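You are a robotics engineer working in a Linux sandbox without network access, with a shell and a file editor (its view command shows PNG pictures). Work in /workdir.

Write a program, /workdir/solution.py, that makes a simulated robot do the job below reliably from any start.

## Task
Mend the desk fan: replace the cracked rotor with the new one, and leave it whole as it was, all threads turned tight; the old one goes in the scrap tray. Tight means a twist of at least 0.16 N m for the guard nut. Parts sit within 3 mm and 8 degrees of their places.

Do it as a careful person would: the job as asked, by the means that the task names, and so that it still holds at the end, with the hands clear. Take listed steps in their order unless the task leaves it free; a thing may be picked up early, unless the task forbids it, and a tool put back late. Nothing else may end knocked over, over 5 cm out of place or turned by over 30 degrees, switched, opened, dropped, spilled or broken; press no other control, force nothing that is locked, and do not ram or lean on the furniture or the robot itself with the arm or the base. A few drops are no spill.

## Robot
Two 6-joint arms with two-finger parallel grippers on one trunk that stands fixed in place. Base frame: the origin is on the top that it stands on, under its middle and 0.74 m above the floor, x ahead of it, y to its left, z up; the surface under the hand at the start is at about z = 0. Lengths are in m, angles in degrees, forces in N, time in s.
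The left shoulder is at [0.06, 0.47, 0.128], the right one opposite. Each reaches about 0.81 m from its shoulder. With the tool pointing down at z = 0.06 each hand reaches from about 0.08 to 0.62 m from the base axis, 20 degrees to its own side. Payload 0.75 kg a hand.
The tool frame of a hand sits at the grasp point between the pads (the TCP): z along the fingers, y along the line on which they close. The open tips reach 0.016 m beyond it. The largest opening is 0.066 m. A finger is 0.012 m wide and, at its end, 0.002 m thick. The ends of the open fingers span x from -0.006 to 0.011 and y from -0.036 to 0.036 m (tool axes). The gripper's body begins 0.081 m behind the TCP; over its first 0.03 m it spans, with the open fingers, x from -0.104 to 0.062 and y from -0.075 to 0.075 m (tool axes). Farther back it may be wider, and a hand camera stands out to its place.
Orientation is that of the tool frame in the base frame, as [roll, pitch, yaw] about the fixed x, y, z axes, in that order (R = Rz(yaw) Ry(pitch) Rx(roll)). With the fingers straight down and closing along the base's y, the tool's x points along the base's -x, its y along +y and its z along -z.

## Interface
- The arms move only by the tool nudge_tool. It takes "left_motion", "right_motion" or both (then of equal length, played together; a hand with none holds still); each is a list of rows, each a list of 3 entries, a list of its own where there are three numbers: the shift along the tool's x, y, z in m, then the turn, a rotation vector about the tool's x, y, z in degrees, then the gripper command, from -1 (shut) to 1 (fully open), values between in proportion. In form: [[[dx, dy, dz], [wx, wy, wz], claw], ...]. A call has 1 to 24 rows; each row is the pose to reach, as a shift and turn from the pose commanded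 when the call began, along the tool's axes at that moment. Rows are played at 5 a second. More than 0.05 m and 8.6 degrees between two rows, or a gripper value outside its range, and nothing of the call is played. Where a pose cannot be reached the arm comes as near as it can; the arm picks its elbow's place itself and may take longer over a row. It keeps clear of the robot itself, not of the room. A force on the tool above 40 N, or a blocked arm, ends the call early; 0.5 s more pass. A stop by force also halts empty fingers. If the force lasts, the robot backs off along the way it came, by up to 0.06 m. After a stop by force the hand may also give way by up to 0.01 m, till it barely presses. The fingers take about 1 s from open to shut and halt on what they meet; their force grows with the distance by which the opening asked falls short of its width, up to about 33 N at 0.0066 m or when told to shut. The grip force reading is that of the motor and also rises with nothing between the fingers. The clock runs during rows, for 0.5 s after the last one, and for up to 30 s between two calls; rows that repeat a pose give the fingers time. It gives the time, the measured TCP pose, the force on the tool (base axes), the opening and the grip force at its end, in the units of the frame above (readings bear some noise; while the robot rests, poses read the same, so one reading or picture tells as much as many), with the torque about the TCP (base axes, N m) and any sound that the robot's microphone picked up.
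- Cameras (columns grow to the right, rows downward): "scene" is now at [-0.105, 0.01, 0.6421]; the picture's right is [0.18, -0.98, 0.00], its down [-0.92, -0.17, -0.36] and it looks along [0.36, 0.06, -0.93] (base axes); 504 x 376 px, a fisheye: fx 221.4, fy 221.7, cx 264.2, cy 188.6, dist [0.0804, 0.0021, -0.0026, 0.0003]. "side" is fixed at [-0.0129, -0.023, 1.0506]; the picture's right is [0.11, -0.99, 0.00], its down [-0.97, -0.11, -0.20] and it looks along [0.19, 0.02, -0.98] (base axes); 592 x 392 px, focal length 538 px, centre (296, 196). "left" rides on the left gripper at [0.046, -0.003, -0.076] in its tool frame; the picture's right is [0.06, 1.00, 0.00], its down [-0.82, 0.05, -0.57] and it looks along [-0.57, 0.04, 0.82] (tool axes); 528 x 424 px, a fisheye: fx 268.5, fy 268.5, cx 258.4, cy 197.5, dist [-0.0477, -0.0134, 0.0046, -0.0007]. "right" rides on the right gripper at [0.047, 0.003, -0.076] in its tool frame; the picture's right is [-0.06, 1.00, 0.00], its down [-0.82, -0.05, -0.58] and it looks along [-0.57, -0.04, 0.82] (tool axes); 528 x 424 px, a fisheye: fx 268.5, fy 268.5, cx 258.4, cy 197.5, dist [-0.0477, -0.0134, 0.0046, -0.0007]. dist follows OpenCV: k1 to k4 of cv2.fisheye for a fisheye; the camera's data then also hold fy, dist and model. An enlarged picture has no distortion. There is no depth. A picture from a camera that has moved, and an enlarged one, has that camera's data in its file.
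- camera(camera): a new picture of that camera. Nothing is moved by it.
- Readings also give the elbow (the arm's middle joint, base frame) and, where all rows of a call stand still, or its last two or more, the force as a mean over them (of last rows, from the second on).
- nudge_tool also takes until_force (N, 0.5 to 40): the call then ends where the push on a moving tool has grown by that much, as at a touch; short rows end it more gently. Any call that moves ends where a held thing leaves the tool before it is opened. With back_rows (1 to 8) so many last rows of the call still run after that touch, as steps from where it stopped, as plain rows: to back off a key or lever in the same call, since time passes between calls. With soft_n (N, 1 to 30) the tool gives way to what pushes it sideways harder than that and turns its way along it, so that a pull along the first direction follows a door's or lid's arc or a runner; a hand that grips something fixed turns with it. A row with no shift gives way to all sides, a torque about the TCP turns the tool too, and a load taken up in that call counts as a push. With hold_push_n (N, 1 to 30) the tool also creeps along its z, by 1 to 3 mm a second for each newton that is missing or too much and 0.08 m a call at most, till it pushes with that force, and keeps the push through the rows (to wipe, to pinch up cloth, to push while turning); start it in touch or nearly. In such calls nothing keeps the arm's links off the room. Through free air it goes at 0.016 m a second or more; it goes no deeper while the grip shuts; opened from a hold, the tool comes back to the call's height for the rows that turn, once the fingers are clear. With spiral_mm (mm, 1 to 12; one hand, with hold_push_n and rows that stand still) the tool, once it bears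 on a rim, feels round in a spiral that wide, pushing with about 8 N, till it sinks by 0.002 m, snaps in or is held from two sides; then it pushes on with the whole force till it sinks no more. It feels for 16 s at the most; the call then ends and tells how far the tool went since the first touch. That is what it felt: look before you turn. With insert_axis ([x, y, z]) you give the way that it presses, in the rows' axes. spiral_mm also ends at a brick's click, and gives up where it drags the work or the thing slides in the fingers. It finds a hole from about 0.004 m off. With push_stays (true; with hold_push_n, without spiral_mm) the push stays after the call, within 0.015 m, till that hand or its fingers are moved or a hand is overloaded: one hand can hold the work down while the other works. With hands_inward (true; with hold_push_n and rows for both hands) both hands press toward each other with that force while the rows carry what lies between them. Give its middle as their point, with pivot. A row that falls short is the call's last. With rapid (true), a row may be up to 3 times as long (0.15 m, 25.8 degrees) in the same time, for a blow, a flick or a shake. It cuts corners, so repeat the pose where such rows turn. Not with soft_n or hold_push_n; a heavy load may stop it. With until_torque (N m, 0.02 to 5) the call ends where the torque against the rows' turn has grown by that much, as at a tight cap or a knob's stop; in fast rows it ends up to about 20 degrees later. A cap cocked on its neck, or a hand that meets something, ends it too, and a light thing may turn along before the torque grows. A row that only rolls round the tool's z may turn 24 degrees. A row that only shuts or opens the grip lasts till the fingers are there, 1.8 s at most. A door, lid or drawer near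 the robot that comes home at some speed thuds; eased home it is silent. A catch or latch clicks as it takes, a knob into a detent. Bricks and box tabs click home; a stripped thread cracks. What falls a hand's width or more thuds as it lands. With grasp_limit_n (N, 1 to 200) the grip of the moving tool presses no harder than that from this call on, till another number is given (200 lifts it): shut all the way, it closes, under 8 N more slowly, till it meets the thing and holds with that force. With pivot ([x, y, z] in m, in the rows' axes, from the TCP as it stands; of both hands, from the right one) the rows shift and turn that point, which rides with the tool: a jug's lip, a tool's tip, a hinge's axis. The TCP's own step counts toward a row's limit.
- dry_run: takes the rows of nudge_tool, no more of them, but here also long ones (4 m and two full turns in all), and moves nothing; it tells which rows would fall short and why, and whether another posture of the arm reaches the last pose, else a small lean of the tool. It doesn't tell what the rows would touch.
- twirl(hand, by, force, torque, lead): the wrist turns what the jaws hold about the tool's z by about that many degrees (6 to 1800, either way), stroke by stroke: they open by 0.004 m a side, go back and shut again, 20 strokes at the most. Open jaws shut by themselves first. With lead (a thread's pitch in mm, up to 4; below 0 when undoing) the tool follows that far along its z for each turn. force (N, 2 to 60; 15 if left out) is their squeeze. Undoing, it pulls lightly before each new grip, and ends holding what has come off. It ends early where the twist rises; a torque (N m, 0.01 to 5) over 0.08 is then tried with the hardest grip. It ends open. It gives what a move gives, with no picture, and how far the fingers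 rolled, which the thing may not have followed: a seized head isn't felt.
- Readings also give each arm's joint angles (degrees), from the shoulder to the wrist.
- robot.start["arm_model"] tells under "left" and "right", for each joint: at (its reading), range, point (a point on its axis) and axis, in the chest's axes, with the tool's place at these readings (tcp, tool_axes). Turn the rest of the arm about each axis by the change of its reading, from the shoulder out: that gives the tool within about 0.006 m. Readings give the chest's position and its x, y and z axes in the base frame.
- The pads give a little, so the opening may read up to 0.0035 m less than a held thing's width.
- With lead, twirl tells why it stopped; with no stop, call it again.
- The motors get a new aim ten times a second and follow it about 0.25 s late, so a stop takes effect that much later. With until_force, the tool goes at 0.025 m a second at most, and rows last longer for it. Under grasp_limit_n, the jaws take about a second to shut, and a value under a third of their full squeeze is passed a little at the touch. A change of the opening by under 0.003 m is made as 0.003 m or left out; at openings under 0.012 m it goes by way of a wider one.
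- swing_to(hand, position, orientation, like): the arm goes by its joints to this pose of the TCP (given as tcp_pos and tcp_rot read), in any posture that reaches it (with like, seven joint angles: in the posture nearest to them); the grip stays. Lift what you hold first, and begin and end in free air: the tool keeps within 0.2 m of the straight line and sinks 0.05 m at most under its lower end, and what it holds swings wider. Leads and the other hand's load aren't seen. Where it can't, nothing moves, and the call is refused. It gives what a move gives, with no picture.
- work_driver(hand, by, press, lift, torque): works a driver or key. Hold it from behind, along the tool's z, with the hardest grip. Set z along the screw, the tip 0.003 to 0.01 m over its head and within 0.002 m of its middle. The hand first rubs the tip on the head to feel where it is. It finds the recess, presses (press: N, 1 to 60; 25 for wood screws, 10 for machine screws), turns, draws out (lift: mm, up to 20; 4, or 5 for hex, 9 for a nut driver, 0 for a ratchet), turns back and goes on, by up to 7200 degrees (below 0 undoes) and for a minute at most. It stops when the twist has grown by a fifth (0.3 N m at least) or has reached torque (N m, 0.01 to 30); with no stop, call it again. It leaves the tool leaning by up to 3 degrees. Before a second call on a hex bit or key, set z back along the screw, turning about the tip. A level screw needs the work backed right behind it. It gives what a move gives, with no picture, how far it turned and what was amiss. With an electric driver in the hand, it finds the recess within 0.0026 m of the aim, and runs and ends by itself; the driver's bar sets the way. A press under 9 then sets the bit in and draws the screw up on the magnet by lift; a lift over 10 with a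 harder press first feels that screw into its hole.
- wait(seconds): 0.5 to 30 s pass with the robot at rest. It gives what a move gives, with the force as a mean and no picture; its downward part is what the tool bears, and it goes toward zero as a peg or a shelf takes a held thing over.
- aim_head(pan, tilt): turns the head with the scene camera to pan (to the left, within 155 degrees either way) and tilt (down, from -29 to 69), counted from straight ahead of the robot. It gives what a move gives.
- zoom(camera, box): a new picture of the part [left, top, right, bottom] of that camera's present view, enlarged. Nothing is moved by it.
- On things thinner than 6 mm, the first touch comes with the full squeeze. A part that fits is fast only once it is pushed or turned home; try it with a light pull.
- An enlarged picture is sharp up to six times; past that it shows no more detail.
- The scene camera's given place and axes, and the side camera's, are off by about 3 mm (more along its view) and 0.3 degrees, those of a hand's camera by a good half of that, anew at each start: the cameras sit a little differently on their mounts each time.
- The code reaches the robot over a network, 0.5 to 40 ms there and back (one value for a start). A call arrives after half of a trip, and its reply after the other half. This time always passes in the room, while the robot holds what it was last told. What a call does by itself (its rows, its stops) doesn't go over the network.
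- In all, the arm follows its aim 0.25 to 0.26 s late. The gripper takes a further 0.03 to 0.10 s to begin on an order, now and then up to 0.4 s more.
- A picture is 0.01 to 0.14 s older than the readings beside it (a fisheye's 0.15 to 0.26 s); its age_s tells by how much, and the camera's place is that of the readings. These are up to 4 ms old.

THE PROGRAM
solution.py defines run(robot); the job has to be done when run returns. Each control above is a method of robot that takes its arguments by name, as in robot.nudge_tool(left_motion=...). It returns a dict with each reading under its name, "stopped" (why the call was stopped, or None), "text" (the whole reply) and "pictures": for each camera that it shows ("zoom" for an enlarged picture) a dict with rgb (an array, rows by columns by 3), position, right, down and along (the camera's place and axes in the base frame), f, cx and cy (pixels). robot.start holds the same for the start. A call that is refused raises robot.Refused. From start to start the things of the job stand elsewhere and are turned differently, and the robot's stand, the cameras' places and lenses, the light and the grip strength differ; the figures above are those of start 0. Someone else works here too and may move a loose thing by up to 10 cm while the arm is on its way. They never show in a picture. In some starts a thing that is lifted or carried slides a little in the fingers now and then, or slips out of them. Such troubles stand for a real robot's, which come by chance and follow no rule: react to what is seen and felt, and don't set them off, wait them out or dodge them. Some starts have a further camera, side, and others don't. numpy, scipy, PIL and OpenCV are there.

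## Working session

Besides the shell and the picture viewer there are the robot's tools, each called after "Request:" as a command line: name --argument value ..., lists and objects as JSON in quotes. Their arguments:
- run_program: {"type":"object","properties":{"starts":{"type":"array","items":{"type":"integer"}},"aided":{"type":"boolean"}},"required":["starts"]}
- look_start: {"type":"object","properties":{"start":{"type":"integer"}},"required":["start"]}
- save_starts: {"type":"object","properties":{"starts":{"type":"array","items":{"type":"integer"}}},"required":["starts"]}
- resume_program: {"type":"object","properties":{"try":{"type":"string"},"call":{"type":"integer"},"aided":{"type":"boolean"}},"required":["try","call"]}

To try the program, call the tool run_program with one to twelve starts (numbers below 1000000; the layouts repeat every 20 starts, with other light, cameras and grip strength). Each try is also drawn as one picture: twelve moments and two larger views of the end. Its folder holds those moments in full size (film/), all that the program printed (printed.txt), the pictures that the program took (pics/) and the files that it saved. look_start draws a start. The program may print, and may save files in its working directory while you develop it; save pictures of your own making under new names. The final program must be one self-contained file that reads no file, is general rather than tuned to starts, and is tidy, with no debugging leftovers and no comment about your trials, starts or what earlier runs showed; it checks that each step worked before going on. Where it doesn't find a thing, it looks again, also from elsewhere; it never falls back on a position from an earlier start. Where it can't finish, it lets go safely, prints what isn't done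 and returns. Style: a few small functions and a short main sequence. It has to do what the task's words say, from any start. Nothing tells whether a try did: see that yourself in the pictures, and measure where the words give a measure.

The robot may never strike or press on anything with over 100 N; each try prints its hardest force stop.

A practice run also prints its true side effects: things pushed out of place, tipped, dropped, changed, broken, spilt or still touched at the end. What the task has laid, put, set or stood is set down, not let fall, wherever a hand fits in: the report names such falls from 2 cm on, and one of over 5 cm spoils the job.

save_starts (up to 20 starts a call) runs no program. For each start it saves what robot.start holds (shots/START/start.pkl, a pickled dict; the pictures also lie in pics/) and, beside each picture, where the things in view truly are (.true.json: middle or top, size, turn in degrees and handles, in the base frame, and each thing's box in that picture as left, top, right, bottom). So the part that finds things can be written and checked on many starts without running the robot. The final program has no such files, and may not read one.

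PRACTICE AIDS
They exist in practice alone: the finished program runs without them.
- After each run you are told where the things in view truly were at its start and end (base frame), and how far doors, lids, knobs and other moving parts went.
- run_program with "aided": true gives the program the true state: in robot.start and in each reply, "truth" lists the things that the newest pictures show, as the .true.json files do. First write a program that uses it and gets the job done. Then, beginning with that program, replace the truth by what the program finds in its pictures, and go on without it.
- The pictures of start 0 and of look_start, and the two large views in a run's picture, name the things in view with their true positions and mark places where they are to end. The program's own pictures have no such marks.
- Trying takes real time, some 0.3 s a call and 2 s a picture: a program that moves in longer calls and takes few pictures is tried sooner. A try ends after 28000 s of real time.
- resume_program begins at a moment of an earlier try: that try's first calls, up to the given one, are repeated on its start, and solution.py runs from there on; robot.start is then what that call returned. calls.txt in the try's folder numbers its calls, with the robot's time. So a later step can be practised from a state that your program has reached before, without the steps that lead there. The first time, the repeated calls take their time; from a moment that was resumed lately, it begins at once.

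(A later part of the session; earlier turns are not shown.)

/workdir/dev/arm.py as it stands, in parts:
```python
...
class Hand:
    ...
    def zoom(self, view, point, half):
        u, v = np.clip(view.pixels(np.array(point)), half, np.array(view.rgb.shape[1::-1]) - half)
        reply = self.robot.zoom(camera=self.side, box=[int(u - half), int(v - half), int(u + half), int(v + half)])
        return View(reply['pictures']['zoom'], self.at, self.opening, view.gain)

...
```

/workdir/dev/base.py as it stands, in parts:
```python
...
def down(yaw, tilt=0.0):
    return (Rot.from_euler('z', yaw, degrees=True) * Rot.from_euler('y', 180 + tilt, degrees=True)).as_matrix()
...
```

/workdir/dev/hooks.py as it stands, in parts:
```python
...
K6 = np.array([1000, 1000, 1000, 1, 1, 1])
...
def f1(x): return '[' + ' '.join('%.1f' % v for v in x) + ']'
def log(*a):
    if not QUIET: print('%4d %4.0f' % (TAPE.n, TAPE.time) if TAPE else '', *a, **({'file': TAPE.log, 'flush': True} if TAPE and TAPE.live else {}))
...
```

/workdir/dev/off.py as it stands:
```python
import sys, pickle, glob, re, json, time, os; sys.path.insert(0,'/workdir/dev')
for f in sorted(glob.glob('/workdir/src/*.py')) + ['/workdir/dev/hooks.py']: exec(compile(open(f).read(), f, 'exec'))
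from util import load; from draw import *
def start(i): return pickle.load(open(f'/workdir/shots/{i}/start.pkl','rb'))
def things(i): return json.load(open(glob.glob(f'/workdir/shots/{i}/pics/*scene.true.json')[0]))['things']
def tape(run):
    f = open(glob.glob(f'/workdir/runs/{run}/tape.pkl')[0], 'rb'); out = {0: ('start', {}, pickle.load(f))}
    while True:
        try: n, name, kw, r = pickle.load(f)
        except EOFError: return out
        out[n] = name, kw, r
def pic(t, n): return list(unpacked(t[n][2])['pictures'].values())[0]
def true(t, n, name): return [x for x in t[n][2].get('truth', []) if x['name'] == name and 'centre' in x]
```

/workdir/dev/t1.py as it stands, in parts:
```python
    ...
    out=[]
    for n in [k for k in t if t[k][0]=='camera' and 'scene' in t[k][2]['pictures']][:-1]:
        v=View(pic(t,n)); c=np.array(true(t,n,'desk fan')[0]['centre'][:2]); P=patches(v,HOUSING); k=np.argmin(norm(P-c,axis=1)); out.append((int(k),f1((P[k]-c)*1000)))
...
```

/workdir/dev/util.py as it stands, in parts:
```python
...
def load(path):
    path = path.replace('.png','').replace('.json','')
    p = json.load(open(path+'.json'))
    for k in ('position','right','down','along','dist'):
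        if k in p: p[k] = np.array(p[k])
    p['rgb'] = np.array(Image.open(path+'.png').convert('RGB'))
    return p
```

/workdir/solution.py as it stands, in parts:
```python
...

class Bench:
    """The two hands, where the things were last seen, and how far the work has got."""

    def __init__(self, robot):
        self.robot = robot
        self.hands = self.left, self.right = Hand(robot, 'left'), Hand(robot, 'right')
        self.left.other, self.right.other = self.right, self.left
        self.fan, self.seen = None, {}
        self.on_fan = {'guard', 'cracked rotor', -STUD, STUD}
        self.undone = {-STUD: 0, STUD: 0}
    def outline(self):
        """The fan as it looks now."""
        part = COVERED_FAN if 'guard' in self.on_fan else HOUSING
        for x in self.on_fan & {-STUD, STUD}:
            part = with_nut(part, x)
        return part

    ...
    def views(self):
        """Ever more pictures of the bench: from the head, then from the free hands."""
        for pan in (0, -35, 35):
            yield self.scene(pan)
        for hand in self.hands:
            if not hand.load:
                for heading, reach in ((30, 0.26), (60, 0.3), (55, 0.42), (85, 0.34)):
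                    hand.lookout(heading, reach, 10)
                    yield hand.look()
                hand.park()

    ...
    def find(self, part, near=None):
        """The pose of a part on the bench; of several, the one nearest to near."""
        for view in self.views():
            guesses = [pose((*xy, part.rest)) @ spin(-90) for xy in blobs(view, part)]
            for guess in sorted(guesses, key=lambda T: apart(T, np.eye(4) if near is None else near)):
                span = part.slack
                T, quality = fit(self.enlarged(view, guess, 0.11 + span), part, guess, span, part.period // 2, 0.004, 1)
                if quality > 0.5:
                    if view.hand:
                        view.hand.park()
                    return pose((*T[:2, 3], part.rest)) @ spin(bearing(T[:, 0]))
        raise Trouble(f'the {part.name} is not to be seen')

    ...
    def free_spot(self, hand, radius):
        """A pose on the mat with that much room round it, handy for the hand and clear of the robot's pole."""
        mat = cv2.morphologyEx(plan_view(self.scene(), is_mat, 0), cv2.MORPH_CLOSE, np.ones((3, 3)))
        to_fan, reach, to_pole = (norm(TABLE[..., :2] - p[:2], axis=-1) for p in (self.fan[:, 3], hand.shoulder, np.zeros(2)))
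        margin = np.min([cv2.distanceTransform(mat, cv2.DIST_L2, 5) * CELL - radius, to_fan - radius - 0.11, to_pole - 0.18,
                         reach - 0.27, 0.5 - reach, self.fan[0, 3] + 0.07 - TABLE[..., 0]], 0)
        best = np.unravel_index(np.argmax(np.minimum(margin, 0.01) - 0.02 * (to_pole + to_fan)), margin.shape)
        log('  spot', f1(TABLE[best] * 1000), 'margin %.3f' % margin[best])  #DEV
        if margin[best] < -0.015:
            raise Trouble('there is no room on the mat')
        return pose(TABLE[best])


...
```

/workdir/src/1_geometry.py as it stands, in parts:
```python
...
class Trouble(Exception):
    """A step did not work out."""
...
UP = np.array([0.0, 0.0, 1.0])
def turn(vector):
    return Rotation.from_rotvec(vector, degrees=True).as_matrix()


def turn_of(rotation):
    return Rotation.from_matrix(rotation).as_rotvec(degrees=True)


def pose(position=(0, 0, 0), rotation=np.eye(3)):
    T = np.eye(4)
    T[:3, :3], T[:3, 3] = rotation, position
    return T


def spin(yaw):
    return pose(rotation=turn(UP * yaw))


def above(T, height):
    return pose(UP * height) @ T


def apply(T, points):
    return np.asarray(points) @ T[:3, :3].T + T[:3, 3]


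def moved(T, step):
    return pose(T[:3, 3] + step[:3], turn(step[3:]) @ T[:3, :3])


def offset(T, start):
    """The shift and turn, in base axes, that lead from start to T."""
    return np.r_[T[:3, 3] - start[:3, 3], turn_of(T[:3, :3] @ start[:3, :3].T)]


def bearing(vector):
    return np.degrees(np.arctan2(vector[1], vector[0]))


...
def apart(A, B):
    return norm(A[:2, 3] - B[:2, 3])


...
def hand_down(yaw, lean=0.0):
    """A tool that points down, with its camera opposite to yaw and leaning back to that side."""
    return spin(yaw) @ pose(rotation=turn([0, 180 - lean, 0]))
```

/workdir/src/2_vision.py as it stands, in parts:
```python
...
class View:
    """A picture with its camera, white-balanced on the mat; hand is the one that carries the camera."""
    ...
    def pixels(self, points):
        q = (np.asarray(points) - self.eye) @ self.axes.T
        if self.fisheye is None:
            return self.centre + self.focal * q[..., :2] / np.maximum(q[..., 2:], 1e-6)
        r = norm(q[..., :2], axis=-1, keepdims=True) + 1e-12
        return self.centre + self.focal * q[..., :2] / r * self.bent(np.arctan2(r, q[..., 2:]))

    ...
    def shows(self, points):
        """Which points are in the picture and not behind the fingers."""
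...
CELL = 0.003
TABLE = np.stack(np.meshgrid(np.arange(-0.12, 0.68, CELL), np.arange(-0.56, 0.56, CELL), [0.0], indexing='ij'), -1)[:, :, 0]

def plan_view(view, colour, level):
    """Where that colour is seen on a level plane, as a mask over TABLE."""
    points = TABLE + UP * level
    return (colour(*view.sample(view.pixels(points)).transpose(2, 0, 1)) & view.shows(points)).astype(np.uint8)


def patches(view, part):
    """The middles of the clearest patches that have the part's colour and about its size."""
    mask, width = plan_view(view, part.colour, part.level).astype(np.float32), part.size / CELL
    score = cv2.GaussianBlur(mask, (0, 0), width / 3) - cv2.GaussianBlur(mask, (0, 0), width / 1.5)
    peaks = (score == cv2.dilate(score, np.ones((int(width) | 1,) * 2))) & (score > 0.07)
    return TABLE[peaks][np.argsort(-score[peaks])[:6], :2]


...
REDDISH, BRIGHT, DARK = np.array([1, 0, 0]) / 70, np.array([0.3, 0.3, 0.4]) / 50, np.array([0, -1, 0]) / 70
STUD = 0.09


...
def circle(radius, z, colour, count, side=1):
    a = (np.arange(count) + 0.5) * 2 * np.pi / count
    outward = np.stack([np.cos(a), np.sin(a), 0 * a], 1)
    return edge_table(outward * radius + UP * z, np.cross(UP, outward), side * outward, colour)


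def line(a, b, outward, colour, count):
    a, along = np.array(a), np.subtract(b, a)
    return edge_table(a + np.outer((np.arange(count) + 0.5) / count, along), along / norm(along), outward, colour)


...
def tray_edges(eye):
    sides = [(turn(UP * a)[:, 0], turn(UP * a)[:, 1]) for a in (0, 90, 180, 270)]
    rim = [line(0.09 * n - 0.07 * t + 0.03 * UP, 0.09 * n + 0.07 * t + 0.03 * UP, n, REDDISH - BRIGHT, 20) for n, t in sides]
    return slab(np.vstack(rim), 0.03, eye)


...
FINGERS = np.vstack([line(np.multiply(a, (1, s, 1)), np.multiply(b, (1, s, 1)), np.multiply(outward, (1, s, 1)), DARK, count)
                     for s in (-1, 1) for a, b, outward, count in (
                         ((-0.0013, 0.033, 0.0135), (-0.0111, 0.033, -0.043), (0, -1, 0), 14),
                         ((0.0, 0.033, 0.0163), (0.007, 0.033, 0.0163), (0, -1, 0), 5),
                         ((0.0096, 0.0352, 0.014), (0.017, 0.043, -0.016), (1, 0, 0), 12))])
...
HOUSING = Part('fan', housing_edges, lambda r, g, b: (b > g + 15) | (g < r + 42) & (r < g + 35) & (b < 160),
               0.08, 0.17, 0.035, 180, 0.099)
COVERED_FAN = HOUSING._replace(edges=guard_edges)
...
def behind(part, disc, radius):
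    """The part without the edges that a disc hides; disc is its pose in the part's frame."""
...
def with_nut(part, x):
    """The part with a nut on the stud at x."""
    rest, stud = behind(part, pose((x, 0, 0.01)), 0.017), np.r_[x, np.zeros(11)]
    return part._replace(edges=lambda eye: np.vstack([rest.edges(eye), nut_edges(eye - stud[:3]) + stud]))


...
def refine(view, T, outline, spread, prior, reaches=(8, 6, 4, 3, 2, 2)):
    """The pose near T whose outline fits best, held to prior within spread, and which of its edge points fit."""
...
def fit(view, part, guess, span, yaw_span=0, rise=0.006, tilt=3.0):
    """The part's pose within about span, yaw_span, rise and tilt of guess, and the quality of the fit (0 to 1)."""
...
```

View /workdir/start0/pics/000_scene.png

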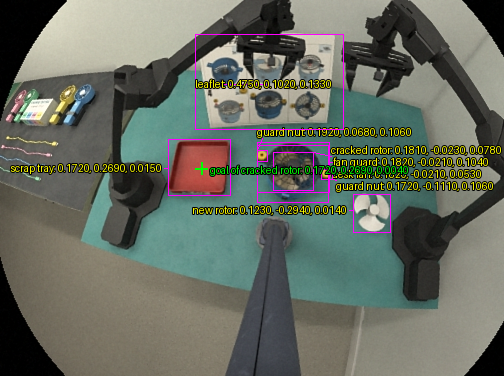

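View /workdir/runs/032_start1/film.png

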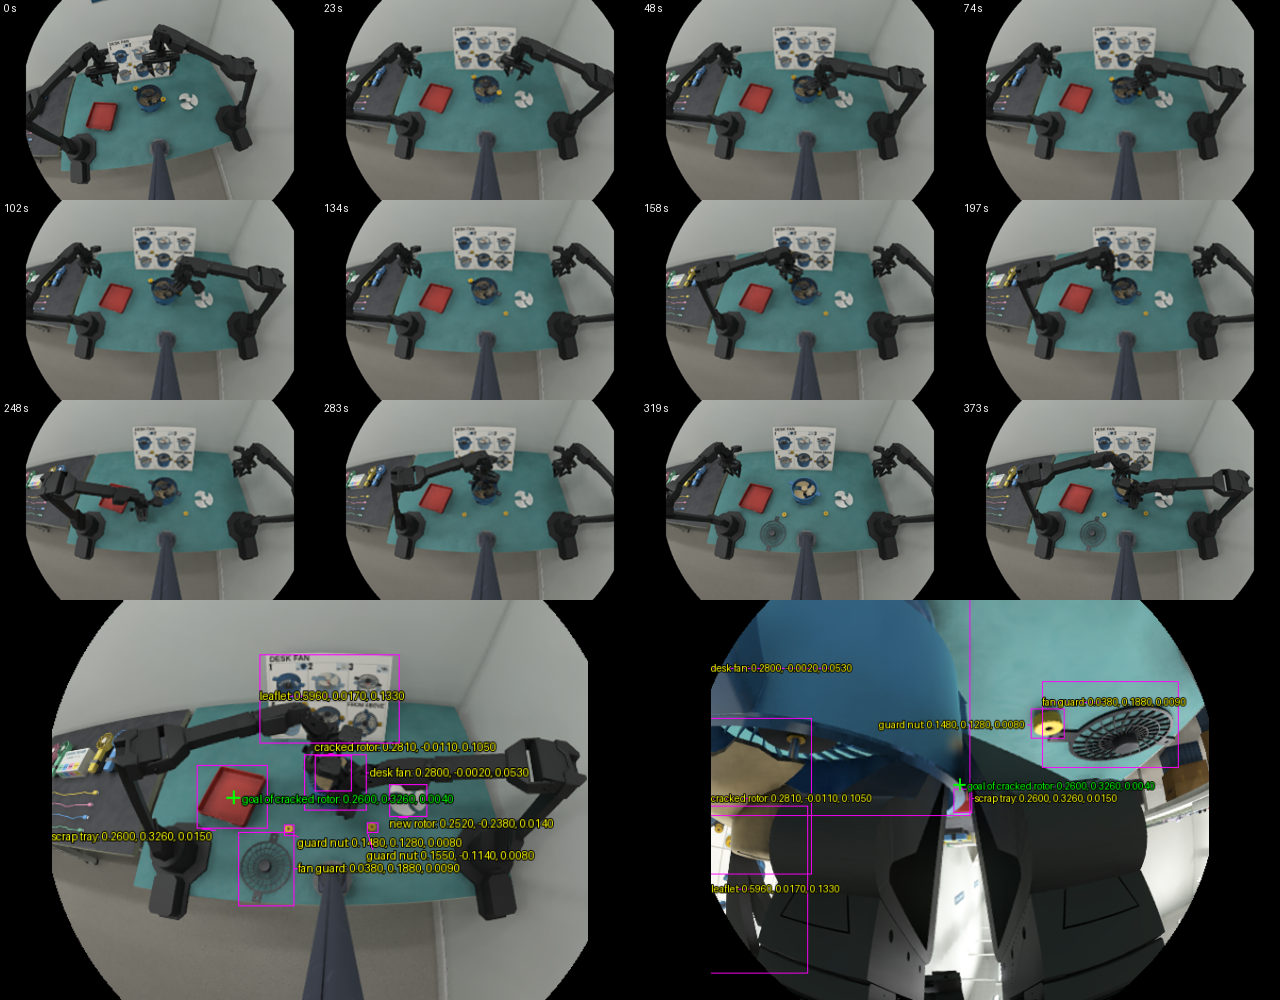

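```bash
cd /workdir && for s in 0 5 19; do echo == $s; grep -n "====" runs/032_start$s/printed.txt; tail -32 runs/032_start$s/printed.txt | cut -c1-220 | grep -v "^  File\|^    \S\|^    ~"; done; ls runs/032_start1/fits runs/032_start1/pics | tail -30
```

```text
== 0
3:   0    0 ==== step 0 taking the right nut off
42:  76  123 ==== step 1 taking the left nut off
78: 149  242 ==== step 2 taking the guard off
 123  204     true [('fan', [0.178, -0.023, 0.053], -95.0, 0), ('nut', [0.185, 0.067, 0.111], 165.0, 0)]
 127  212   stroke -285 j7 -141.7 twist -0.03 [176.9 65.3 125.7] 0.024 [-2.5  5.5 -1.3]
 128  212     true [('fan', [0.178, -0.023, 0.053], -95.0, 0), ('nut', [0.185, 0.067, 0.112], 91.0, 0)]
 132  222   stroke -336 j7 -167.5 twist 0.01 [176.9 66.0 126.5] 0.0244 [-1.5  5.6 -0.8]
 133  222     true [('fan', [0.178, -0.023, 0.053], -94.0, 0), ('nut', [0.186, 0.067, 0.113], 65.0, 4)]
 134  222   fit nut l q 1.00 n 23 d [1.1 -0.3 2.1 0.0 0.0 -0.0] sd [0.3 0.3 0.6 0.1 0.1 0.1] at [176.4 64.0 112.8] y-98 t7.0 TRUE [186.0 67.0 113.0] y65.0 t4
 134  222   fit fan l q 0.75 n 81 d [6.5 0.2 -0.3 0.0 -0.3 0.3] sd [0.4 0.4 0.8 0.9 0.8 4.0] at [167.9 -25.1 111.5] y-98 t6.8 TRUE [178.0 -23.0 53.0] y-94.0 t0
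 137  224   fit nut l q 1.00 n 23 d [0.0 0.1 -0.0 0.0 -0.0 0.0] sd [0.3 0.3 0.6 0.1 0.1 0.1] at [176.6 63.6 124.1] y-98 t7.5 TRUE [185.0 67.0 124.0] y66.0 t2
 137  224   fit fan l q 0.75 n 88 d [-5.9 0.1 0.9 -0.1 -0.1 -0.7] sd [0.7 0.6 1.4 1.7 1.6 0.3] at [162.0 -25.0 112.4] y-98 t6.7 TRUE [178.0 -23.0 53.0] y-94.0 t0
 137  224   gap [21.6 32.5] rise [11.3]
 141  234   fit nut l q 1.00 n 22 d [0.1 -0.5 -0.9 -0.0 0.0 0.0] sd [0.3 0.4 0.6 0.1 0.1 0.1] at [24.4 189.0 53.7] y66 t6.4 TRUE [38.0 188.0 56.0] y-139.0 t3
 142  236   settle 1 [-1.6 2.2 2.8 0.3 0.1 0.3] bias [-0.6 1.4 -4.5 1.0 0.8 0.1]
 144  238     sink [0.1] [-0.4  3.4 29.4]
 144  238   down [1.8 -1.9 8.5 -0.2 -0.1 -0.3] [-0.4  3.4 29.4]
 149  242   fit nut l q 0.96 n 48 d [-4.8 -1.1 -2.2 0.0 -0.0 0.0] sd [0.2 0.3 0.6 0.1 0.1 0.1] at [20.9 187.0 6.3] y66 t7.0 TRUE [34.0 189.0 8.0] y-140.0 t0
 149  242 ==== step 2 taking the guard off
 155  252   fit fan S q 0.88 n 246 d [14.4 -6.7 4.3 -0.1 0.2 -4.6] sd [0.3 0.1 0.7 0.3 0.2 0.2] at [176.4 -20.7 103.3] y-95 t0.2 TRUE [178.0 -23.0 53.0] y-94.0 t0
 157  254   spot [264.0 -224.0 0.0] margin -0.020
Traceback (most recent call last):
<run_path>.Trouble: there is no room on the mat

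== 5
3:   0    0 ==== step 0 taking the right nut off
42:  78  134 ==== step 1 taking the left nut off
82: 154  260 ==== step 2 taking the guard off
99: 191  316 ==== step 3 scrapping the cracked rotor
 191  316 ==== step 3 scrapping the cracked rotor
 209  339   fit fan l q 0.20 n 40 d [28.7 19.0 0.2 -0.0 0.0 -84.0] sd [8.9 2.2 3.9 1.0 1.0 4.0] at [402.2 30.5 99.2] y-174 t0.0 TRUE [368.0 -22.0 53.0] y-94.0 t0
 218  352   fit fan r q 0.91 n 108 d [3.6 25.3 -1.9 0.6 -0.0 42.0] sd [0.6 0.5 0.7 0.3 0.3 4.0] at [371.1 -21.7 97.1] y-48 t0.6 TRUE [368.0 -22.0 53.0] y-94.0 t0
 222  359   fit scrap tray S q 0.81 n 80 d [2.8 1.8 -10.5 -0.1 0.5 6.9] sd [0.6 0.4 0.9 0.4 0.4 0.2] at [229.3 238.3 -10.5] y-83 t0.5 TRUE [219.0 240.0 15.0] y-83.0 t0
 226  368   fit fan r q 0.79 n 139 d [-0.7 1.6 -3.4 -0.7 -0.5 12.0] sd [1.0 0.6 0.5 0.3 0.4 4.0] at [370.3 -20.2 95.6] y-36 t0.4 TRUE [368.0 -22.0 53.0] y-94.0 t0
 230  377   settle 4 [-0.1 0.2 0.3 0.2 -0.0 -0.0] bias [-1.3 0.5 -6.5 -0.6 0.6 0.3]
 231  377   fit fan r q 0.71 n 86 d [0.3 0.2 1.0 -0.2 -0.1 0.0] sd [0.9 0.3 0.4 0.3 0.2 4.0] at [370.7 -20.0 96.7] y-36 t0.6 TRUE [368.0 -22.0 53.0] y-94.0 t0
 238  391   settle 5 [0.6 -0.9 -19.0 -0.2 -0.1 0.1] bias [6.6 -8.8 -16.0 -3.0 1.0 -0.2]
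 239  392   !! nudge_tool ['stopped in row 1 (right hand): the force on the tool passed its limit at 40 N (the readings are from after the stop); the commanded pose is now the measured one']
Traceback (most recent call last):
<run_path>.Trouble: stopped in row 1 (right hand): the force on the tool passed its limit at 40 N (the readings are from after the stop); the commanded pose is now the measured one

== 19
3:   0    0 ==== step 0 taking the right nut off
41:  77  129 ==== step 1 taking the left nut off
81: 162  271 ==== step 2 taking the guard off
98: 193  314 ==== step 3 scrapping the cracked rotor
 232  377   pull 14 [0.5 -0.3 0.9 -0.0 -0.5 -0.5] [ 0.1  5.2 -4.8] | [0.9 1.2 3.6 0.5 -0.4 -0.1] [-3.4 -5.8 30.9]
 233  378   pull 17 [0.5 -0.5 1.2 0.1 -0.7 -0.7] [ -2.   15.  -14.3] | [1.0 0.8 2.8 0.4 -0.5 0.0] [ 0.4 -2.9 35.7]
 234  379   pull 20 [0.4 -1.1 1.3 0.0 -0.8 -1.1] [ -4.2  14.5 -18. ] | [0.9 0.3 1.8 0.2 -0.7 0.0] [-0.3 -1.5 33.9]
 235  380   !! nudge_tool ['heard: pop']
 235  380   pull 23 [2.0 -5.1 12.7 -1.4 -1.5 -1.1] [-1.3  6.1 -9.2] | [0.7 -1.3 -1.3 -0.4 -0.7 0.1] [-2.2 -2.7 32. ]
 236  381   pull 26 [2.9 -6.0 16.1 -1.7 -2.0 -1.2] [ -0.3   1.1 -10.8] | [0.8 -1.4 -1.7 -0.4 -0.7 0.0] [-2.5 -2.5 31.7]
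 237  382   pull 29 [6.4 -7.2 20.0 -1.9 -2.7 -1.9] [  0.5   4.2 -16.2] | [1.7 -1.4 -2.0 -0.1 -1.0 0.3] [-1.8 -3.7 33. ]
 238  383   pull 32 [7.6 -8.1 21.3 -2.1 -3.0 -1.9] [  0.9  -3.1 -17. ] | [1.7 -1.4 -2.0 -0.1 -1.0 0.3] [-1.9 -4.8 33.7]
 240  385   !! nudge_tool ['stopped in row 3 (left hand): the force on the tool passed its limit at 40 N (the readings are from after the stop); the commanded pose is now the measured one']
Traceback (most recent call last):
<run_path>.Trouble: stopped in row 3 (left hand): the force on the tool passed its limit at 40 N (the readings are from after the stop); the commanded pose is now the measured one

198_left.json
198_left.png
206_left.json
206_left.png
217_left.json
217_left.png
223_scene.json
223_scene.png
224_zoom.json
224_zoom.png
226_scene.json
226_scene.png
227_zoom.json
227_zoom.png
231_right.json
231_right.png
234_right.json
234_right.png
241_left.json
241_left.png
244_left.json
244_left.png
245_left.json
245_left.png
265_scene.json
265_scene.png
266_left.json
266_left.png
267_right.json
267_right.png
```

```bash
cd /workdir && grep -n "swing_to" -B3 -A6 dev/arm.py | head -40; cat runs/030_start1/printed.txt | cut -c1-200 | head -90
```

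```text
133-            past = [k for k in log if k[0] == h.side and k[1] < r['time_s'] - .45]
134-            if past: h.aim, h.claw = log[max(past)]
135-        if sync:
136:            h.take(robot.swing_to(hand=h.side, position=r[h.side + '_tcp_pos'], orientation=r[h.side + '_tcp_rot'], like=h.joints))
137-        AIMS[h.side, 0] = h.aim, h.claw
138-    return hands
139-def heading(H, p):
140-    d = np.asarray(p)[:2] - H.shoulder[:2]
141-    return np.degrees(np.arctan2(d[1], d[0]))
142-def over(H, T, p, lean=0):
start [-3.  -5.4 -3.9] [0.44, -0.22, -0.15] 0.0244 -77.5 [([0.277, -0.09, 0.107], -128.0, 0), ([0.308, -0.006, 0.053], -110.0, 0)] []
0 [-2.6 -4.3 -1.6] [0.41, -0.2, 0.03] 0.0244 -77.5  []
1 [-2.1 -4.3 -0.9] [0.35, -0.23, 0.22] 0.0244 -77.2  []
2 [-3.8 -6.5 -2.8] [0.46, -0.34, 0.19] 0.0244 -76.3  []
3 [0.3 1.2 0.3] [0.15, -0.19, 0.23] 0.024 -75.2 [([0.276, -0.09, 0.107], -130.0, 0), ([0.308, -0.006, 0.053], -111.0, 0)] []
4 [-0.1 -0.8 -1.1] [0.33, -0.35, 0.26] 0.024 -74.4  []
5 [-2.7 -4.1 -3.7] [0.4, -0.38, 0.25] 0.024 -73.3  []
6 [0.8 1.6 1.4] [0.29, -0.03, 0.19] 0.024 -72.1  []
7 [-3.6 -3.9 -2.4] [0.42, -0.38, 0.25] 0.024 -71.2 [([0.276, -0.089, 0.107], -133.0, 0), ([0.308, -0.005, 0.053], -111.0, 0)] []
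8 [ -6.7 -10.8  -5.9] [0.42, -0.38, 0.29] 0.0244 -68.5  []
9 [-1.6  0.8  0.9] [0.28, -0.07, 0.3] 0.024 -65.5  []
10 [0.5 4.6 4.9] [0.25, -0.15, 0.35] 0.024 -62.5  []
11 [-5.  -4.   0.7] [0.45, -0.3, 0.4] 0.024 -59.6 [([0.274, -0.087, 0.107], -139.0, 0), ([0.308, -0.004, 0.053], -112.0, 0)] []
12 [-1.7  1.   2.5] [0.13, -0.09, 0.34] 0.024 -56.6  []
13 [-1.2  0.   2.9] [0.2, -0.08, 0.1] 0.0236 -52.6  []
14 [-0.3 -0.6  0.2] [0.38, -0.17, 0.23] 0.0236 -50.4  []
15 [-1.1  0.5  3.5] [0.22, -0.14, 0.23] 0.0232 -47.3 [([0.274, -0.086, 0.107], -140.0, 0), ([0.308, -0.003, 0.053], -112.0, 0)] []
0 [0.2 3.5 6.2] [-0.42, 0.28, -0.18] 0.0232 -47.2  []
-1 [-1.4  1.6  2.1] [-0.26, 0.26, -0.34] 0.0232 -48.9  []
-2 [-1.4 -2.   0.9] [-0.34, 0.36, -0.32] 0.0232 -51.0 [([0.275, -0.087, 0.107], -138.0, 0), ([0.309, -0.003, 0.053], -112.0, 0)] []
-3 [-3.5 -5.2 -2.7] [-0.35, 0.06, -0.27] 0.0232 -53.1  []
-4 [1.4 3.8 2.9] [-0.34, -0.07, -0.21] 0.0232 -55.3  []
-5 [-4.4 -8.  -3.1] [0.22, -0.09, -0.26] 0.0232 -57.3 [([0.277, -0.087, 0.107], -132.0, 0), ([0.309, -0.003, 0.053], -111.0, 0)] []
-6 [ -6.9 -11.3  -7.6] [0.35, -0.14, -0.22] 0.0232 -59.3  []
-7 [-6.  -9.7 -5.4] [0.25, -0.08, -0.24] 0.0232 -61.5  []
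-8 [-1.5 -4.  -3.4] [0.3, -0.16, -0.17] 0.0232 -63.4 [([0.276, -0.087, 0.107], -126.0, 0), ([0.309, -0.004, 0.053], -111.0, 0)] []
-9 [0.6 0.9 0.2] [-0.21, 0.0, -0.11] 0.0232 -65.6  []
```

```bash
cd /workdir && cat > src/3_hand.py <<'EOF'
# ---------------------------------------------------------------- Arms

STIFFNESS = np.array([150, 150, 250, 50, 80, 13])  # of the joints, in N m a radian
OPEN, ALOFT, WRIST, STRETCH = 0.066, 0.19, 0.2, 0.585
SAG, MOST_BIAS = np.array([0, 0, 0.004, 0, 0, 0]), np.array([0.007, 0.007, 0.007, 2, 2, 2])


def camera_pose(picture):
    axes = np.array([picture['right'], picture['down'], picture['along']]).T
    return pose(picture['position'], Rotation.from_matrix(axes).as_matrix())


def between(A, B, step=0.035):
    x = offset(B, A)
    count = int(max(1, np.ceil(norm(x[:3]) / step), np.ceil(norm(x[3:]) / 8)))
    return [moved(A, x * i / count) for i in range(1, count + 1)]


def play(paths, **options):
    """Moves the hands along their paths, in step; False where the torque that was asked for stopped them."""
    hand = next(iter(paths))
    for i in range(0, len(paths[hand]), 24):
        rows = {h.side + '_motion': [h.row(T) for T in path[i:i + 24]] for h, path in paths.items()}
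        reply = hand.robot.nudge_tool(**rows, **options)
        stopped = reply['stopped'] or 'out of reach' * ('out of reach' in reply['text'])
        for h in (hand, hand.other):
            h.read(reply)
            if 'force' in stopped or stopped and h in paths:
                h.aim = h.at
            elif h in paths:
                h.aim = paths[h][i:i + 24][-1]
        if 'torque' in stopped:
            return False
        if stopped:
            raise Trouble(stopped)
    return True


class Hand:
    """An arm with its gripper and camera. at is the tool's pose and aim the one commanded, both without the tilt
    by which the readings are off. load is the part that it holds, and held that part's pose in the tool frame."""

    def __init__(self, robot, side):
        self.robot, self.side, self.other = robot, side, None
        self.model = robot.start['arm_model'][side]
        self.shoulder = np.add(self.model['point'][1], robot.start['chest position'])
        self.inward = -np.sign(self.shoulder[1])
        self.tilt, self.bias, self.claw = np.zeros(3), SAG, 1.0
        self.load, self.held = None, np.eye(4)
        self.read(robot.start)
        picture = robot.start['pictures'][side]
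        self.mount = inv(camera_pose(picture)) @ self.at
        fingers, fitting = refine(View(picture), self.at, lambda eye: FINGERS, [0.003] * 3 + [0.05] * 3, self.at, (14, 10, 6, 4, 3, 2))
        self.camera_error = -(inv(self.at) @ fingers)[:3, 3] * (fitting.mean() > 0.6)
        log(side, 'camera error', f1(self.camera_error * 1000), 'q %.2f' % fitting.mean())  #DEV

    def read(self, reply):
        position, angles, torque, self.joints, self.opening = (
            reply[f'{self.side}_{key}'] for key in ('tcp_pos', 'tcp_rot', 'wrist_torque', 'joint angles', 'opening'))
        T = pose(position, Rotation.from_euler('xyz', angles, degrees=True).as_matrix())
        self.at, self.twist = self.as_read(T, -1), -T[:3, 2] @ torque
        self.wound, self.heard = self.inward * self.joints[6], reply['text']
        self.force = np.array(reply[self.side + '_force'])  #DEV

    def row(self, T):
        step = inv(self.as_read(self.aim)) @ self.as_read(T)
        return [step[:3, 3].tolist(), turn_of(step[:3, :3]).tolist(), self.claw]

    def sync(self):
        """Commands a pose outright, since all rows count from the commanded one."""
        self.aim = above(self.at, 0.02)
        T = self.as_read(self.aim)
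        angles = Rotation.from_matrix(T[:3, :3]).as_euler('xyz', degrees=True)
        self.read(self.robot.swing_to(hand=self.side, position=T[:3, 3].tolist(), orientation=angles.tolist(), like=self.joints))

    # Poses

    def heading(self, T):
        return bearing(T[:3, 3] - self.shoulder)

    def reach(self, T):
        return norm(T[:2, 3] - self.shoulder[:2])

    def as_read(self, T, sign=1):
        """A pose of the tool as the arm reads it; sign -1 leads back."""
        return moved(T, np.r_[0, 0, 0, sign * turn(UP * self.heading(T)) @ self.tilt])

    def level_by(self, T):
        """Learns the tilt of the readings from the measured pose of a level part; gives that pose without it."""
        aim, at, seen = self.as_read(self.aim), self.as_read(self.at), inv(self.at) @ T
        self.tilt = self.tilt + turn(-UP * self.heading(at)) @ np.degrees(np.cross(UP, T[:3, 2]))
        self.aim, self.at = self.as_read(aim, -1), self.as_read(at, -1)
        log('  tilt', self.side, f1(self.tilt))  #DEV
        return self.at @ seen

    def facing(self, T, roll=0):
        """The pose T of the load, turned about its own axis so that the wrist comes to stand at roll."""
        return T @ spin(self.heading(T) - roll - bearing(-(T @ inv(self.held))[:, 0]))

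    def raised(self, T, degrees):
        """T swung up about the shoulder."""
        axis = np.cross(T[:3, 3] - self.shoulder, UP)
        return pose(self.shoulder, turn(axis * degrees / norm(axis))) @ pose(-self.shoulder) @ T

    def within_reach(self, T):
        """T, leaning toward the shoulder as far as the arm's length asks."""
        axis = np.cross(T[:3, 3] - self.shoulder, UP)
        leans = (moved(T, np.r_[0, 0, 0, axis * lean / norm(axis)]) for lean in range(60))
        return next((P for P in leans if norm(apply(self.as_read(P), -WRIST * UP) - self.shoulder) < STRETCH), T)

    def pushing(self, T, force):
        """The command beyond T at which the soft joints push down with that force."""
        F, axes, points = np.eye(4), [], []
        for i in (0, 1, 3, 4, 5, 6):
            axes.append(F[:3, :3] @ self.model['axis'][i])
            points.append(apply(F, self.model['point'][i]))
            F = pose(points[-1], turn(axes[-1] * (self.joints[i] - self.model['at'][i]))) @ pose(-points[-1]) @ F
        levers = np.cross(axes, apply(F, self.model['tcp']) - np.array(points))
        give = -force * levers[:, 2] / STIFFNESS
        return moved(T, np.r_[give @ levers, np.degrees(give @ axes)])

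    # Moves

    def follow(self, poses, step=0.035):
        """Goes straight from pose to pose, and comes to rest."""
        play({self: [T for A, B in zip([self.aim] + poses, poses) for T in between(A, B, step)] + poses[-1:]})

    def travel(self, T):
        """Takes the load, or the empty tool, to T: up, round the shoulder and down."""
        T = self.within_reach(T @ inv(self.held))
        a, b = (np.r_[self.heading(P), max(self.reach(P), 0.26), max(P[2, 3], ALOFT),
                      turn_of(hand_down(self.heading(P))[:3, :3].T @ P[:3, :3])] for P in (self.aim, T))
        count = int(np.ceil(max(abs(b[0] - a[0]) / 3.5 + norm(b[3:] - a[3:]) / 8, abs(b[1] - a[1]) / 0.03, 1)))
        self.follow([self.within_reach(pose((*self.shoulder[:2], z)) @ spin(heading) @ pose((reach, 0, 0)) @ hand_down(0)
                                       @ pose(rotation=turn(twist)))
                     for heading, reach, z, *twist in np.linspace(a, b, count + 1)] + [T])

    def lookout(self, heading, reach=0.26, lean=0):
        """Goes to a pose aloft; heading counts toward the other arm."""
        T = pose((*self.shoulder[:2], ALOFT)) @ spin(self.inward * heading) @ pose((reach, 0, 0)) @ hand_down(0, lean)
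        if norm(T - self.aim) > 0.001:
            self.travel(T @ self.held)

    def park(self):
        self.lookout(15)

    def settle(self, T, within=0.001):
        """Brings the load, or the empty tool, to T. It comes from above, so that the shoulder's play is always
        taken up the same way, and learns how far off the arm comes to rest."""
        T = self.within_reach(T @ inv(self.held))
        for _ in range(6):
            miss = offset(T, self.at)
            if norm(miss[:2]) < within and abs(miss[2]) < max(within, 0.002) and norm(miss[3:]) < 1.5:
                break
            arc = [self.raised(moved(T, self.bias), a) for a in (3.5, 2, 1, 0.5, 0.2, 0, 0)]
            play({self: between(self.aim, arc[0]) + arc})
            self.bias = SAG + np.clip(self.bias - SAG + 0.7 * offset(T, self.at), -MOST_BIAS, MOST_BIAS)
        log('  settle', _, f1(offset(T, self.at) * K6), 'bias', f1(self.bias * K6))  #DEV
        if norm(offset(T, self.at)[:3]) > within + 0.004:
            self.bias = SAG
            raise Trouble(f'the {self.side} hand is blocked')

    def touch_down(self, free=0.0):
        """Sinks through that much free air, then by small steps until the tool no longer follows."""
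        if free:
            self.follow([above(self.aim, -free)], 0.003)
        for _ in range(14):
            height = self.at[2, 3]
            self.follow([above(self.aim, -0.004)])
            log('    sink', f1([1000 * (height - self.at[2, 3])]), self.force)  #DEV
            if height - self.at[2, 3] < 0.0015:
                return
        raise Trouble(f'the {self.load.name} finds nothing to stand on')

    def lift(self, height):
        """Swings up from the shoulder until the tool has risen that far."""
        goal = self.at[2, 3] + height
        for _ in range(12):
            missing = goal - self.at[2, 3]
            if missing > 0:
                self.follow([self.raised(self.aim, np.degrees((missing + 0.003) / self.reach(self.at)))], 0.008)

    def relax(self):
        """Takes back whatever the tool presses with."""
        self.follow([moved(self.at, self.bias)], 0.01)

    def roll(self, degrees, rate=22, pitch=0.0, **options):
        count = int(np.ceil(abs(degrees) / rate)) or 1
        return play({self: [self.aim @ pose(UP * pitch * a / 360, turn(UP * a)) for a in np.linspace(0, degrees, count + 1)[1:]]}, **options)

    def spread(self, opening):
        self.claw = float(np.clip(2 * opening / OPEN - 1, -1, 1))
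        play({self: [self.aim] * 2})

    def shut(self, width):
        self.spread(0)
        if abs(self.opening - width) > 0.003:
            raise Trouble(f'the {self.side} fingers hold {self.opening:.4f} m, not {width} m')

    def release(self):
        """Opens the fingers and draws them back."""
        self.relax()
        self.load, self.held = None, np.eye(4)
        if self.claw == -1:
            self.spread(self.opening + 0.014)
        self.lift(0.004)
        self.follow([self.aim @ pose(-UP * 0.035)], 0.01)

    # Sight

    def look(self):
        picture = self.robot.camera(camera=self.side)['pictures'][self.side]
        read = camera_pose(picture) @ self.mount
        self.at = self.as_read(read, -1)
        self.true_from_read = self.at @ inv(read)
        return View(picture, self)

    def check_load(self):
        """Measures anew how the load sits in the fingers; gives the picture."""
        view = self.look()
        if self.load:
            T, quality = fit(view, self.load, self.at @ self.held, 0.008, 6, 0.005, 6)
            if quality < 0.55:
                raise Trouble(f'the {self.load.name} has slipped')
            self.held = inv(self.at) @ T
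        return view

    def measure(self, part, guess, span=0.006, yaw_span=0, rise=0.004, tilt=1.0):
        """The pose of a part that lies near guess, as this arm finds it."""
        view = self.check_load()
        if self.load:
            part = behind(part, inv(guess) @ self.at @ self.held @ pose(UP * 0.009), self.load.size / 2 + 0.004)
        T, quality = fit(view, part, guess, span, yaw_span, rise, tilt)
        if quality < 0.55:
            raise Trouble(f'the {part.name} is not where it was')
        return T
EOF
cat > src/4_bench.py <<'EOF'
# ---------------------------------------------------------------- The bench as a whole

class Bench:
    """The two hands, where the things were last seen, and how far the work has got."""

    def __init__(self, robot):
        self.robot = robot
        self.hands = self.left, self.right = Hand(robot, 'left'), Hand(robot, 'right')
        self.left.other, self.right.other = self.right, self.left
        self.fan, self.seen = None, {}
        self.on_fan = {'guard', 'cracked rotor', -STUD, STUD}
        self.undone = {-STUD: 0, STUD: 0}

    def outline(self):
        """The fan as it looks now."""
        part = COVERED_FAN if 'guard' in self.on_fan else HOUSING
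        for x in self.on_fan & {-STUD, STUD}:
            part = with_nut(part, x)
        return part

    def nearer_hand(self, T):
        return min(self.hands, key=lambda hand: hand.reach(T))

    def scene(self, pan=0, tilt=62):
        self.robot.aim_head(pan=pan, tilt=tilt)
        return View(self.robot.camera(camera='scene')['pictures']['scene'])

    def views(self):
        """Ever more pictures of the bench: from the head, then from the free hands."""
        for pan in (0, -35, 35):
            yield self.scene(pan)
        for hand in self.hands:
            if not hand.load:
                for heading, reach in ((30, 0.26), (60, 0.3), (55, 0.42), (85, 0.34)):
                    hand.lookout(heading, reach, 10)
                    yield hand.look()
                hand.park()

    def enlarged(self, view, T, radius):
        half = int(np.clip(view.focal[0] * radius / norm(T[:3, 3] - view.eye), 44, 150))
        u, v = np.clip(view.pixels(T[:3, 3]), half, view.size - half).astype(int).tolist()
        reply = self.robot.zoom(camera=view.hand.side if view.hand else 'scene', box=[u - half, v - half, u + half, v + half])
        return View(reply['pictures']['zoom'], view.hand, view.gain)

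    def find(self, part, near=None):
        """The pose of a part on the bench; of several, the one nearest to near."""
        for view in self.views():
            guesses = [pose((*xy, part.rest)) @ spin(-90) for xy in patches(view, part)]
            if near is not None:
                guesses = sorted([near] + guesses, key=lambda T: apart(T, near))
            for guess in guesses:
                if view.shows(apply(guess, circle(part.size / 2, 0, DARK, 20)[:, :3])).mean() < 0.9:
                    continue
                span = part.slack
                T, quality = fit(self.enlarged(view, guess, 0.11 + span), part, guess, span, part.period // 2, 0.004, 1)
                if quality > 0.55:
                    if view.hand:
                        view.hand.park()
                    return pose((*T[:2, 3], part.rest)) @ spin(bearing(T[:, 0]))
        raise Trouble(f'the {part.name} is not to be seen')

    def find_fan(self):
        fan = self.find(self.outline(), self.fan)
        along = [0, -1, 0, 0] if self.fan is None else self.fan[:, 0]
        self.fan = fan if fan[:, 0] @ along > 0 else fan @ spin(180)

    def free_spot(self, hand, radius):
        """A pose on the mat with that much room round it, handy for the hand and well clear of tall things. A spot
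        for a nut leaves room for the guard."""
        mat = cv2.morphologyEx(plan_view(self.scene(), is_mat, 0), cv2.MORPH_CLOSE, np.ones((3, 3)))
        to_things, to_back = (cv2.distanceTransform(np.ascontiguousarray(m), cv2.DIST_L2, 5) * CELL
                              for m in (mat, np.maximum.accumulate(mat[::-1])[::-1]))
        to_fan, to_pole = distances(self.fan[:, 3]), distances(np.zeros(2))
        for hand, radius in ((self.nearer_hand(self.fan), GUARD_ROOM), (hand, radius))[radius == GUARD_ROOM:]:
            reach = distances(hand.shoulder)
            margin = np.min([to_things - radius, to_back - 0.15, to_fan - 0.215, to_pole - 0.18, reach - 0.27, 0.5 - reach], 0)
            best = np.unravel_index(np.argmax(np.minimum(margin, 0.01) - 0.02 * (to_pole + to_fan)), margin.shape)
            to_things = np.minimum(to_things, distances(TABLE[best]) - radius + 0.02)
            log('  spot', f1(TABLE[best] * 1000), 'margin %.3f' % margin[best])  #DEV
        if margin[best] < -0.025:
            raise Trouble('there is no room on the mat')
        return pose(TABLE[best])
EOF
python3 - <<'EOF'
import re
p='/workdir/src/2_vision.py'; s=open(p).read()
s=s.replace('''def plan_view(view, colour, level):''','''def distances(point):
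    return norm(TABLE[..., :2] - point[:2], axis=-1)


def plan_view(view, colour, level):''')
s=s.replace("rim = [line(0.09 * n - 0.07 * t + 0.03 * UP, 0.09 * n + 0.07 * t + 0.03 * UP, n, REDDISH - BRIGHT, 20) for n, t in sides]",
"rim = [line(0.088 * n - 0.07 * t + 0.03 * UP, 0.088 * n + 0.07 * t + 0.03 * UP, n, RED, 20) for n, t in sides]")
s=s.replace("STUD = 0.09\n","RED = np.array([1, -1, 0]) / 100\nSTUD = 0.09\n")
open(p,'w').write(s)
p='/workdir/src/4_bench.py'; s=open(p).read()
s=s.replace("class Bench:","NUT_ROOM, GUARD_ROOM = 0.06, 0.11\n\n\nclass Bench:")
open(p,'w').write(s)
EOF
cat dev/t1.py
```

```text
exec(open('/workdir/dev/off.py').read())
QUIET=True
for run in ('032_start1','032_start0','032_start5','032_start19'):
    t=tape(run)
    out=[]
    for n in [k for k in t if t[k][0]=='camera' and 'scene' in t[k][2]['pictures']][:-1]:
        v=View(pic(t,n)); c=np.array(true(t,n,'desk fan')[0]['centre'][:2]); P=patches(v,HOUSING); k=np.argmin(norm(P-c,axis=1)); out.append((int(k),f1((P[k]-c)*1000)))
    print(run,out)
for run,k in (('032_start1',195),('032_start5',222),('032_start19',201)):
    t=tape(run); v=View(pic(t,k-1))
    tr=[x for x in true(t,k,'scrap tray') if x['centre'][2]>.01][0]; z=View(pic(t,k),None,v.gain)
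    for half,bev in ((.09,0),(.09,.003),(.089,.003),(.088,.003),(.088,0),(.089,.005)):
        def te(eye):
            sides = [(turn(UP * a)[:, 0], turn(UP * a)[:, 1]) for a in (0, 90, 180, 270)]
            rim = [line(half * n - 0.07 * t + 0.03 * UP, half * n + 0.07 * t + 0.03 * UP, n, np.array([1,-1,0])/100, 20) for n, t in sides]
            return slab(np.vstack(rim), 0.03, eye, bev)
        g=pose((*tr['centre'][:2],0))@spin(tr['yaw']); T,q=fit(z,TRAY._replace(edges=te),g,.01,0,.004,1); print('   tray',half,bev,'%.2f'%q,f1(offset(T,g)*K6))
out=[]
for i in range(20):
    s=start(i); v=View(s['pictures']['scene']); th=things(i)
    c=[t for t in th if t['name']=='desk fan' and 'centre' in t][0]['centre'][:2]
    P=patches(v,HOUSING); k=np.argmin(norm(P-c,axis=1)); out.append((int(k),f1((P[k]-c)*1000)))
print(out)
```

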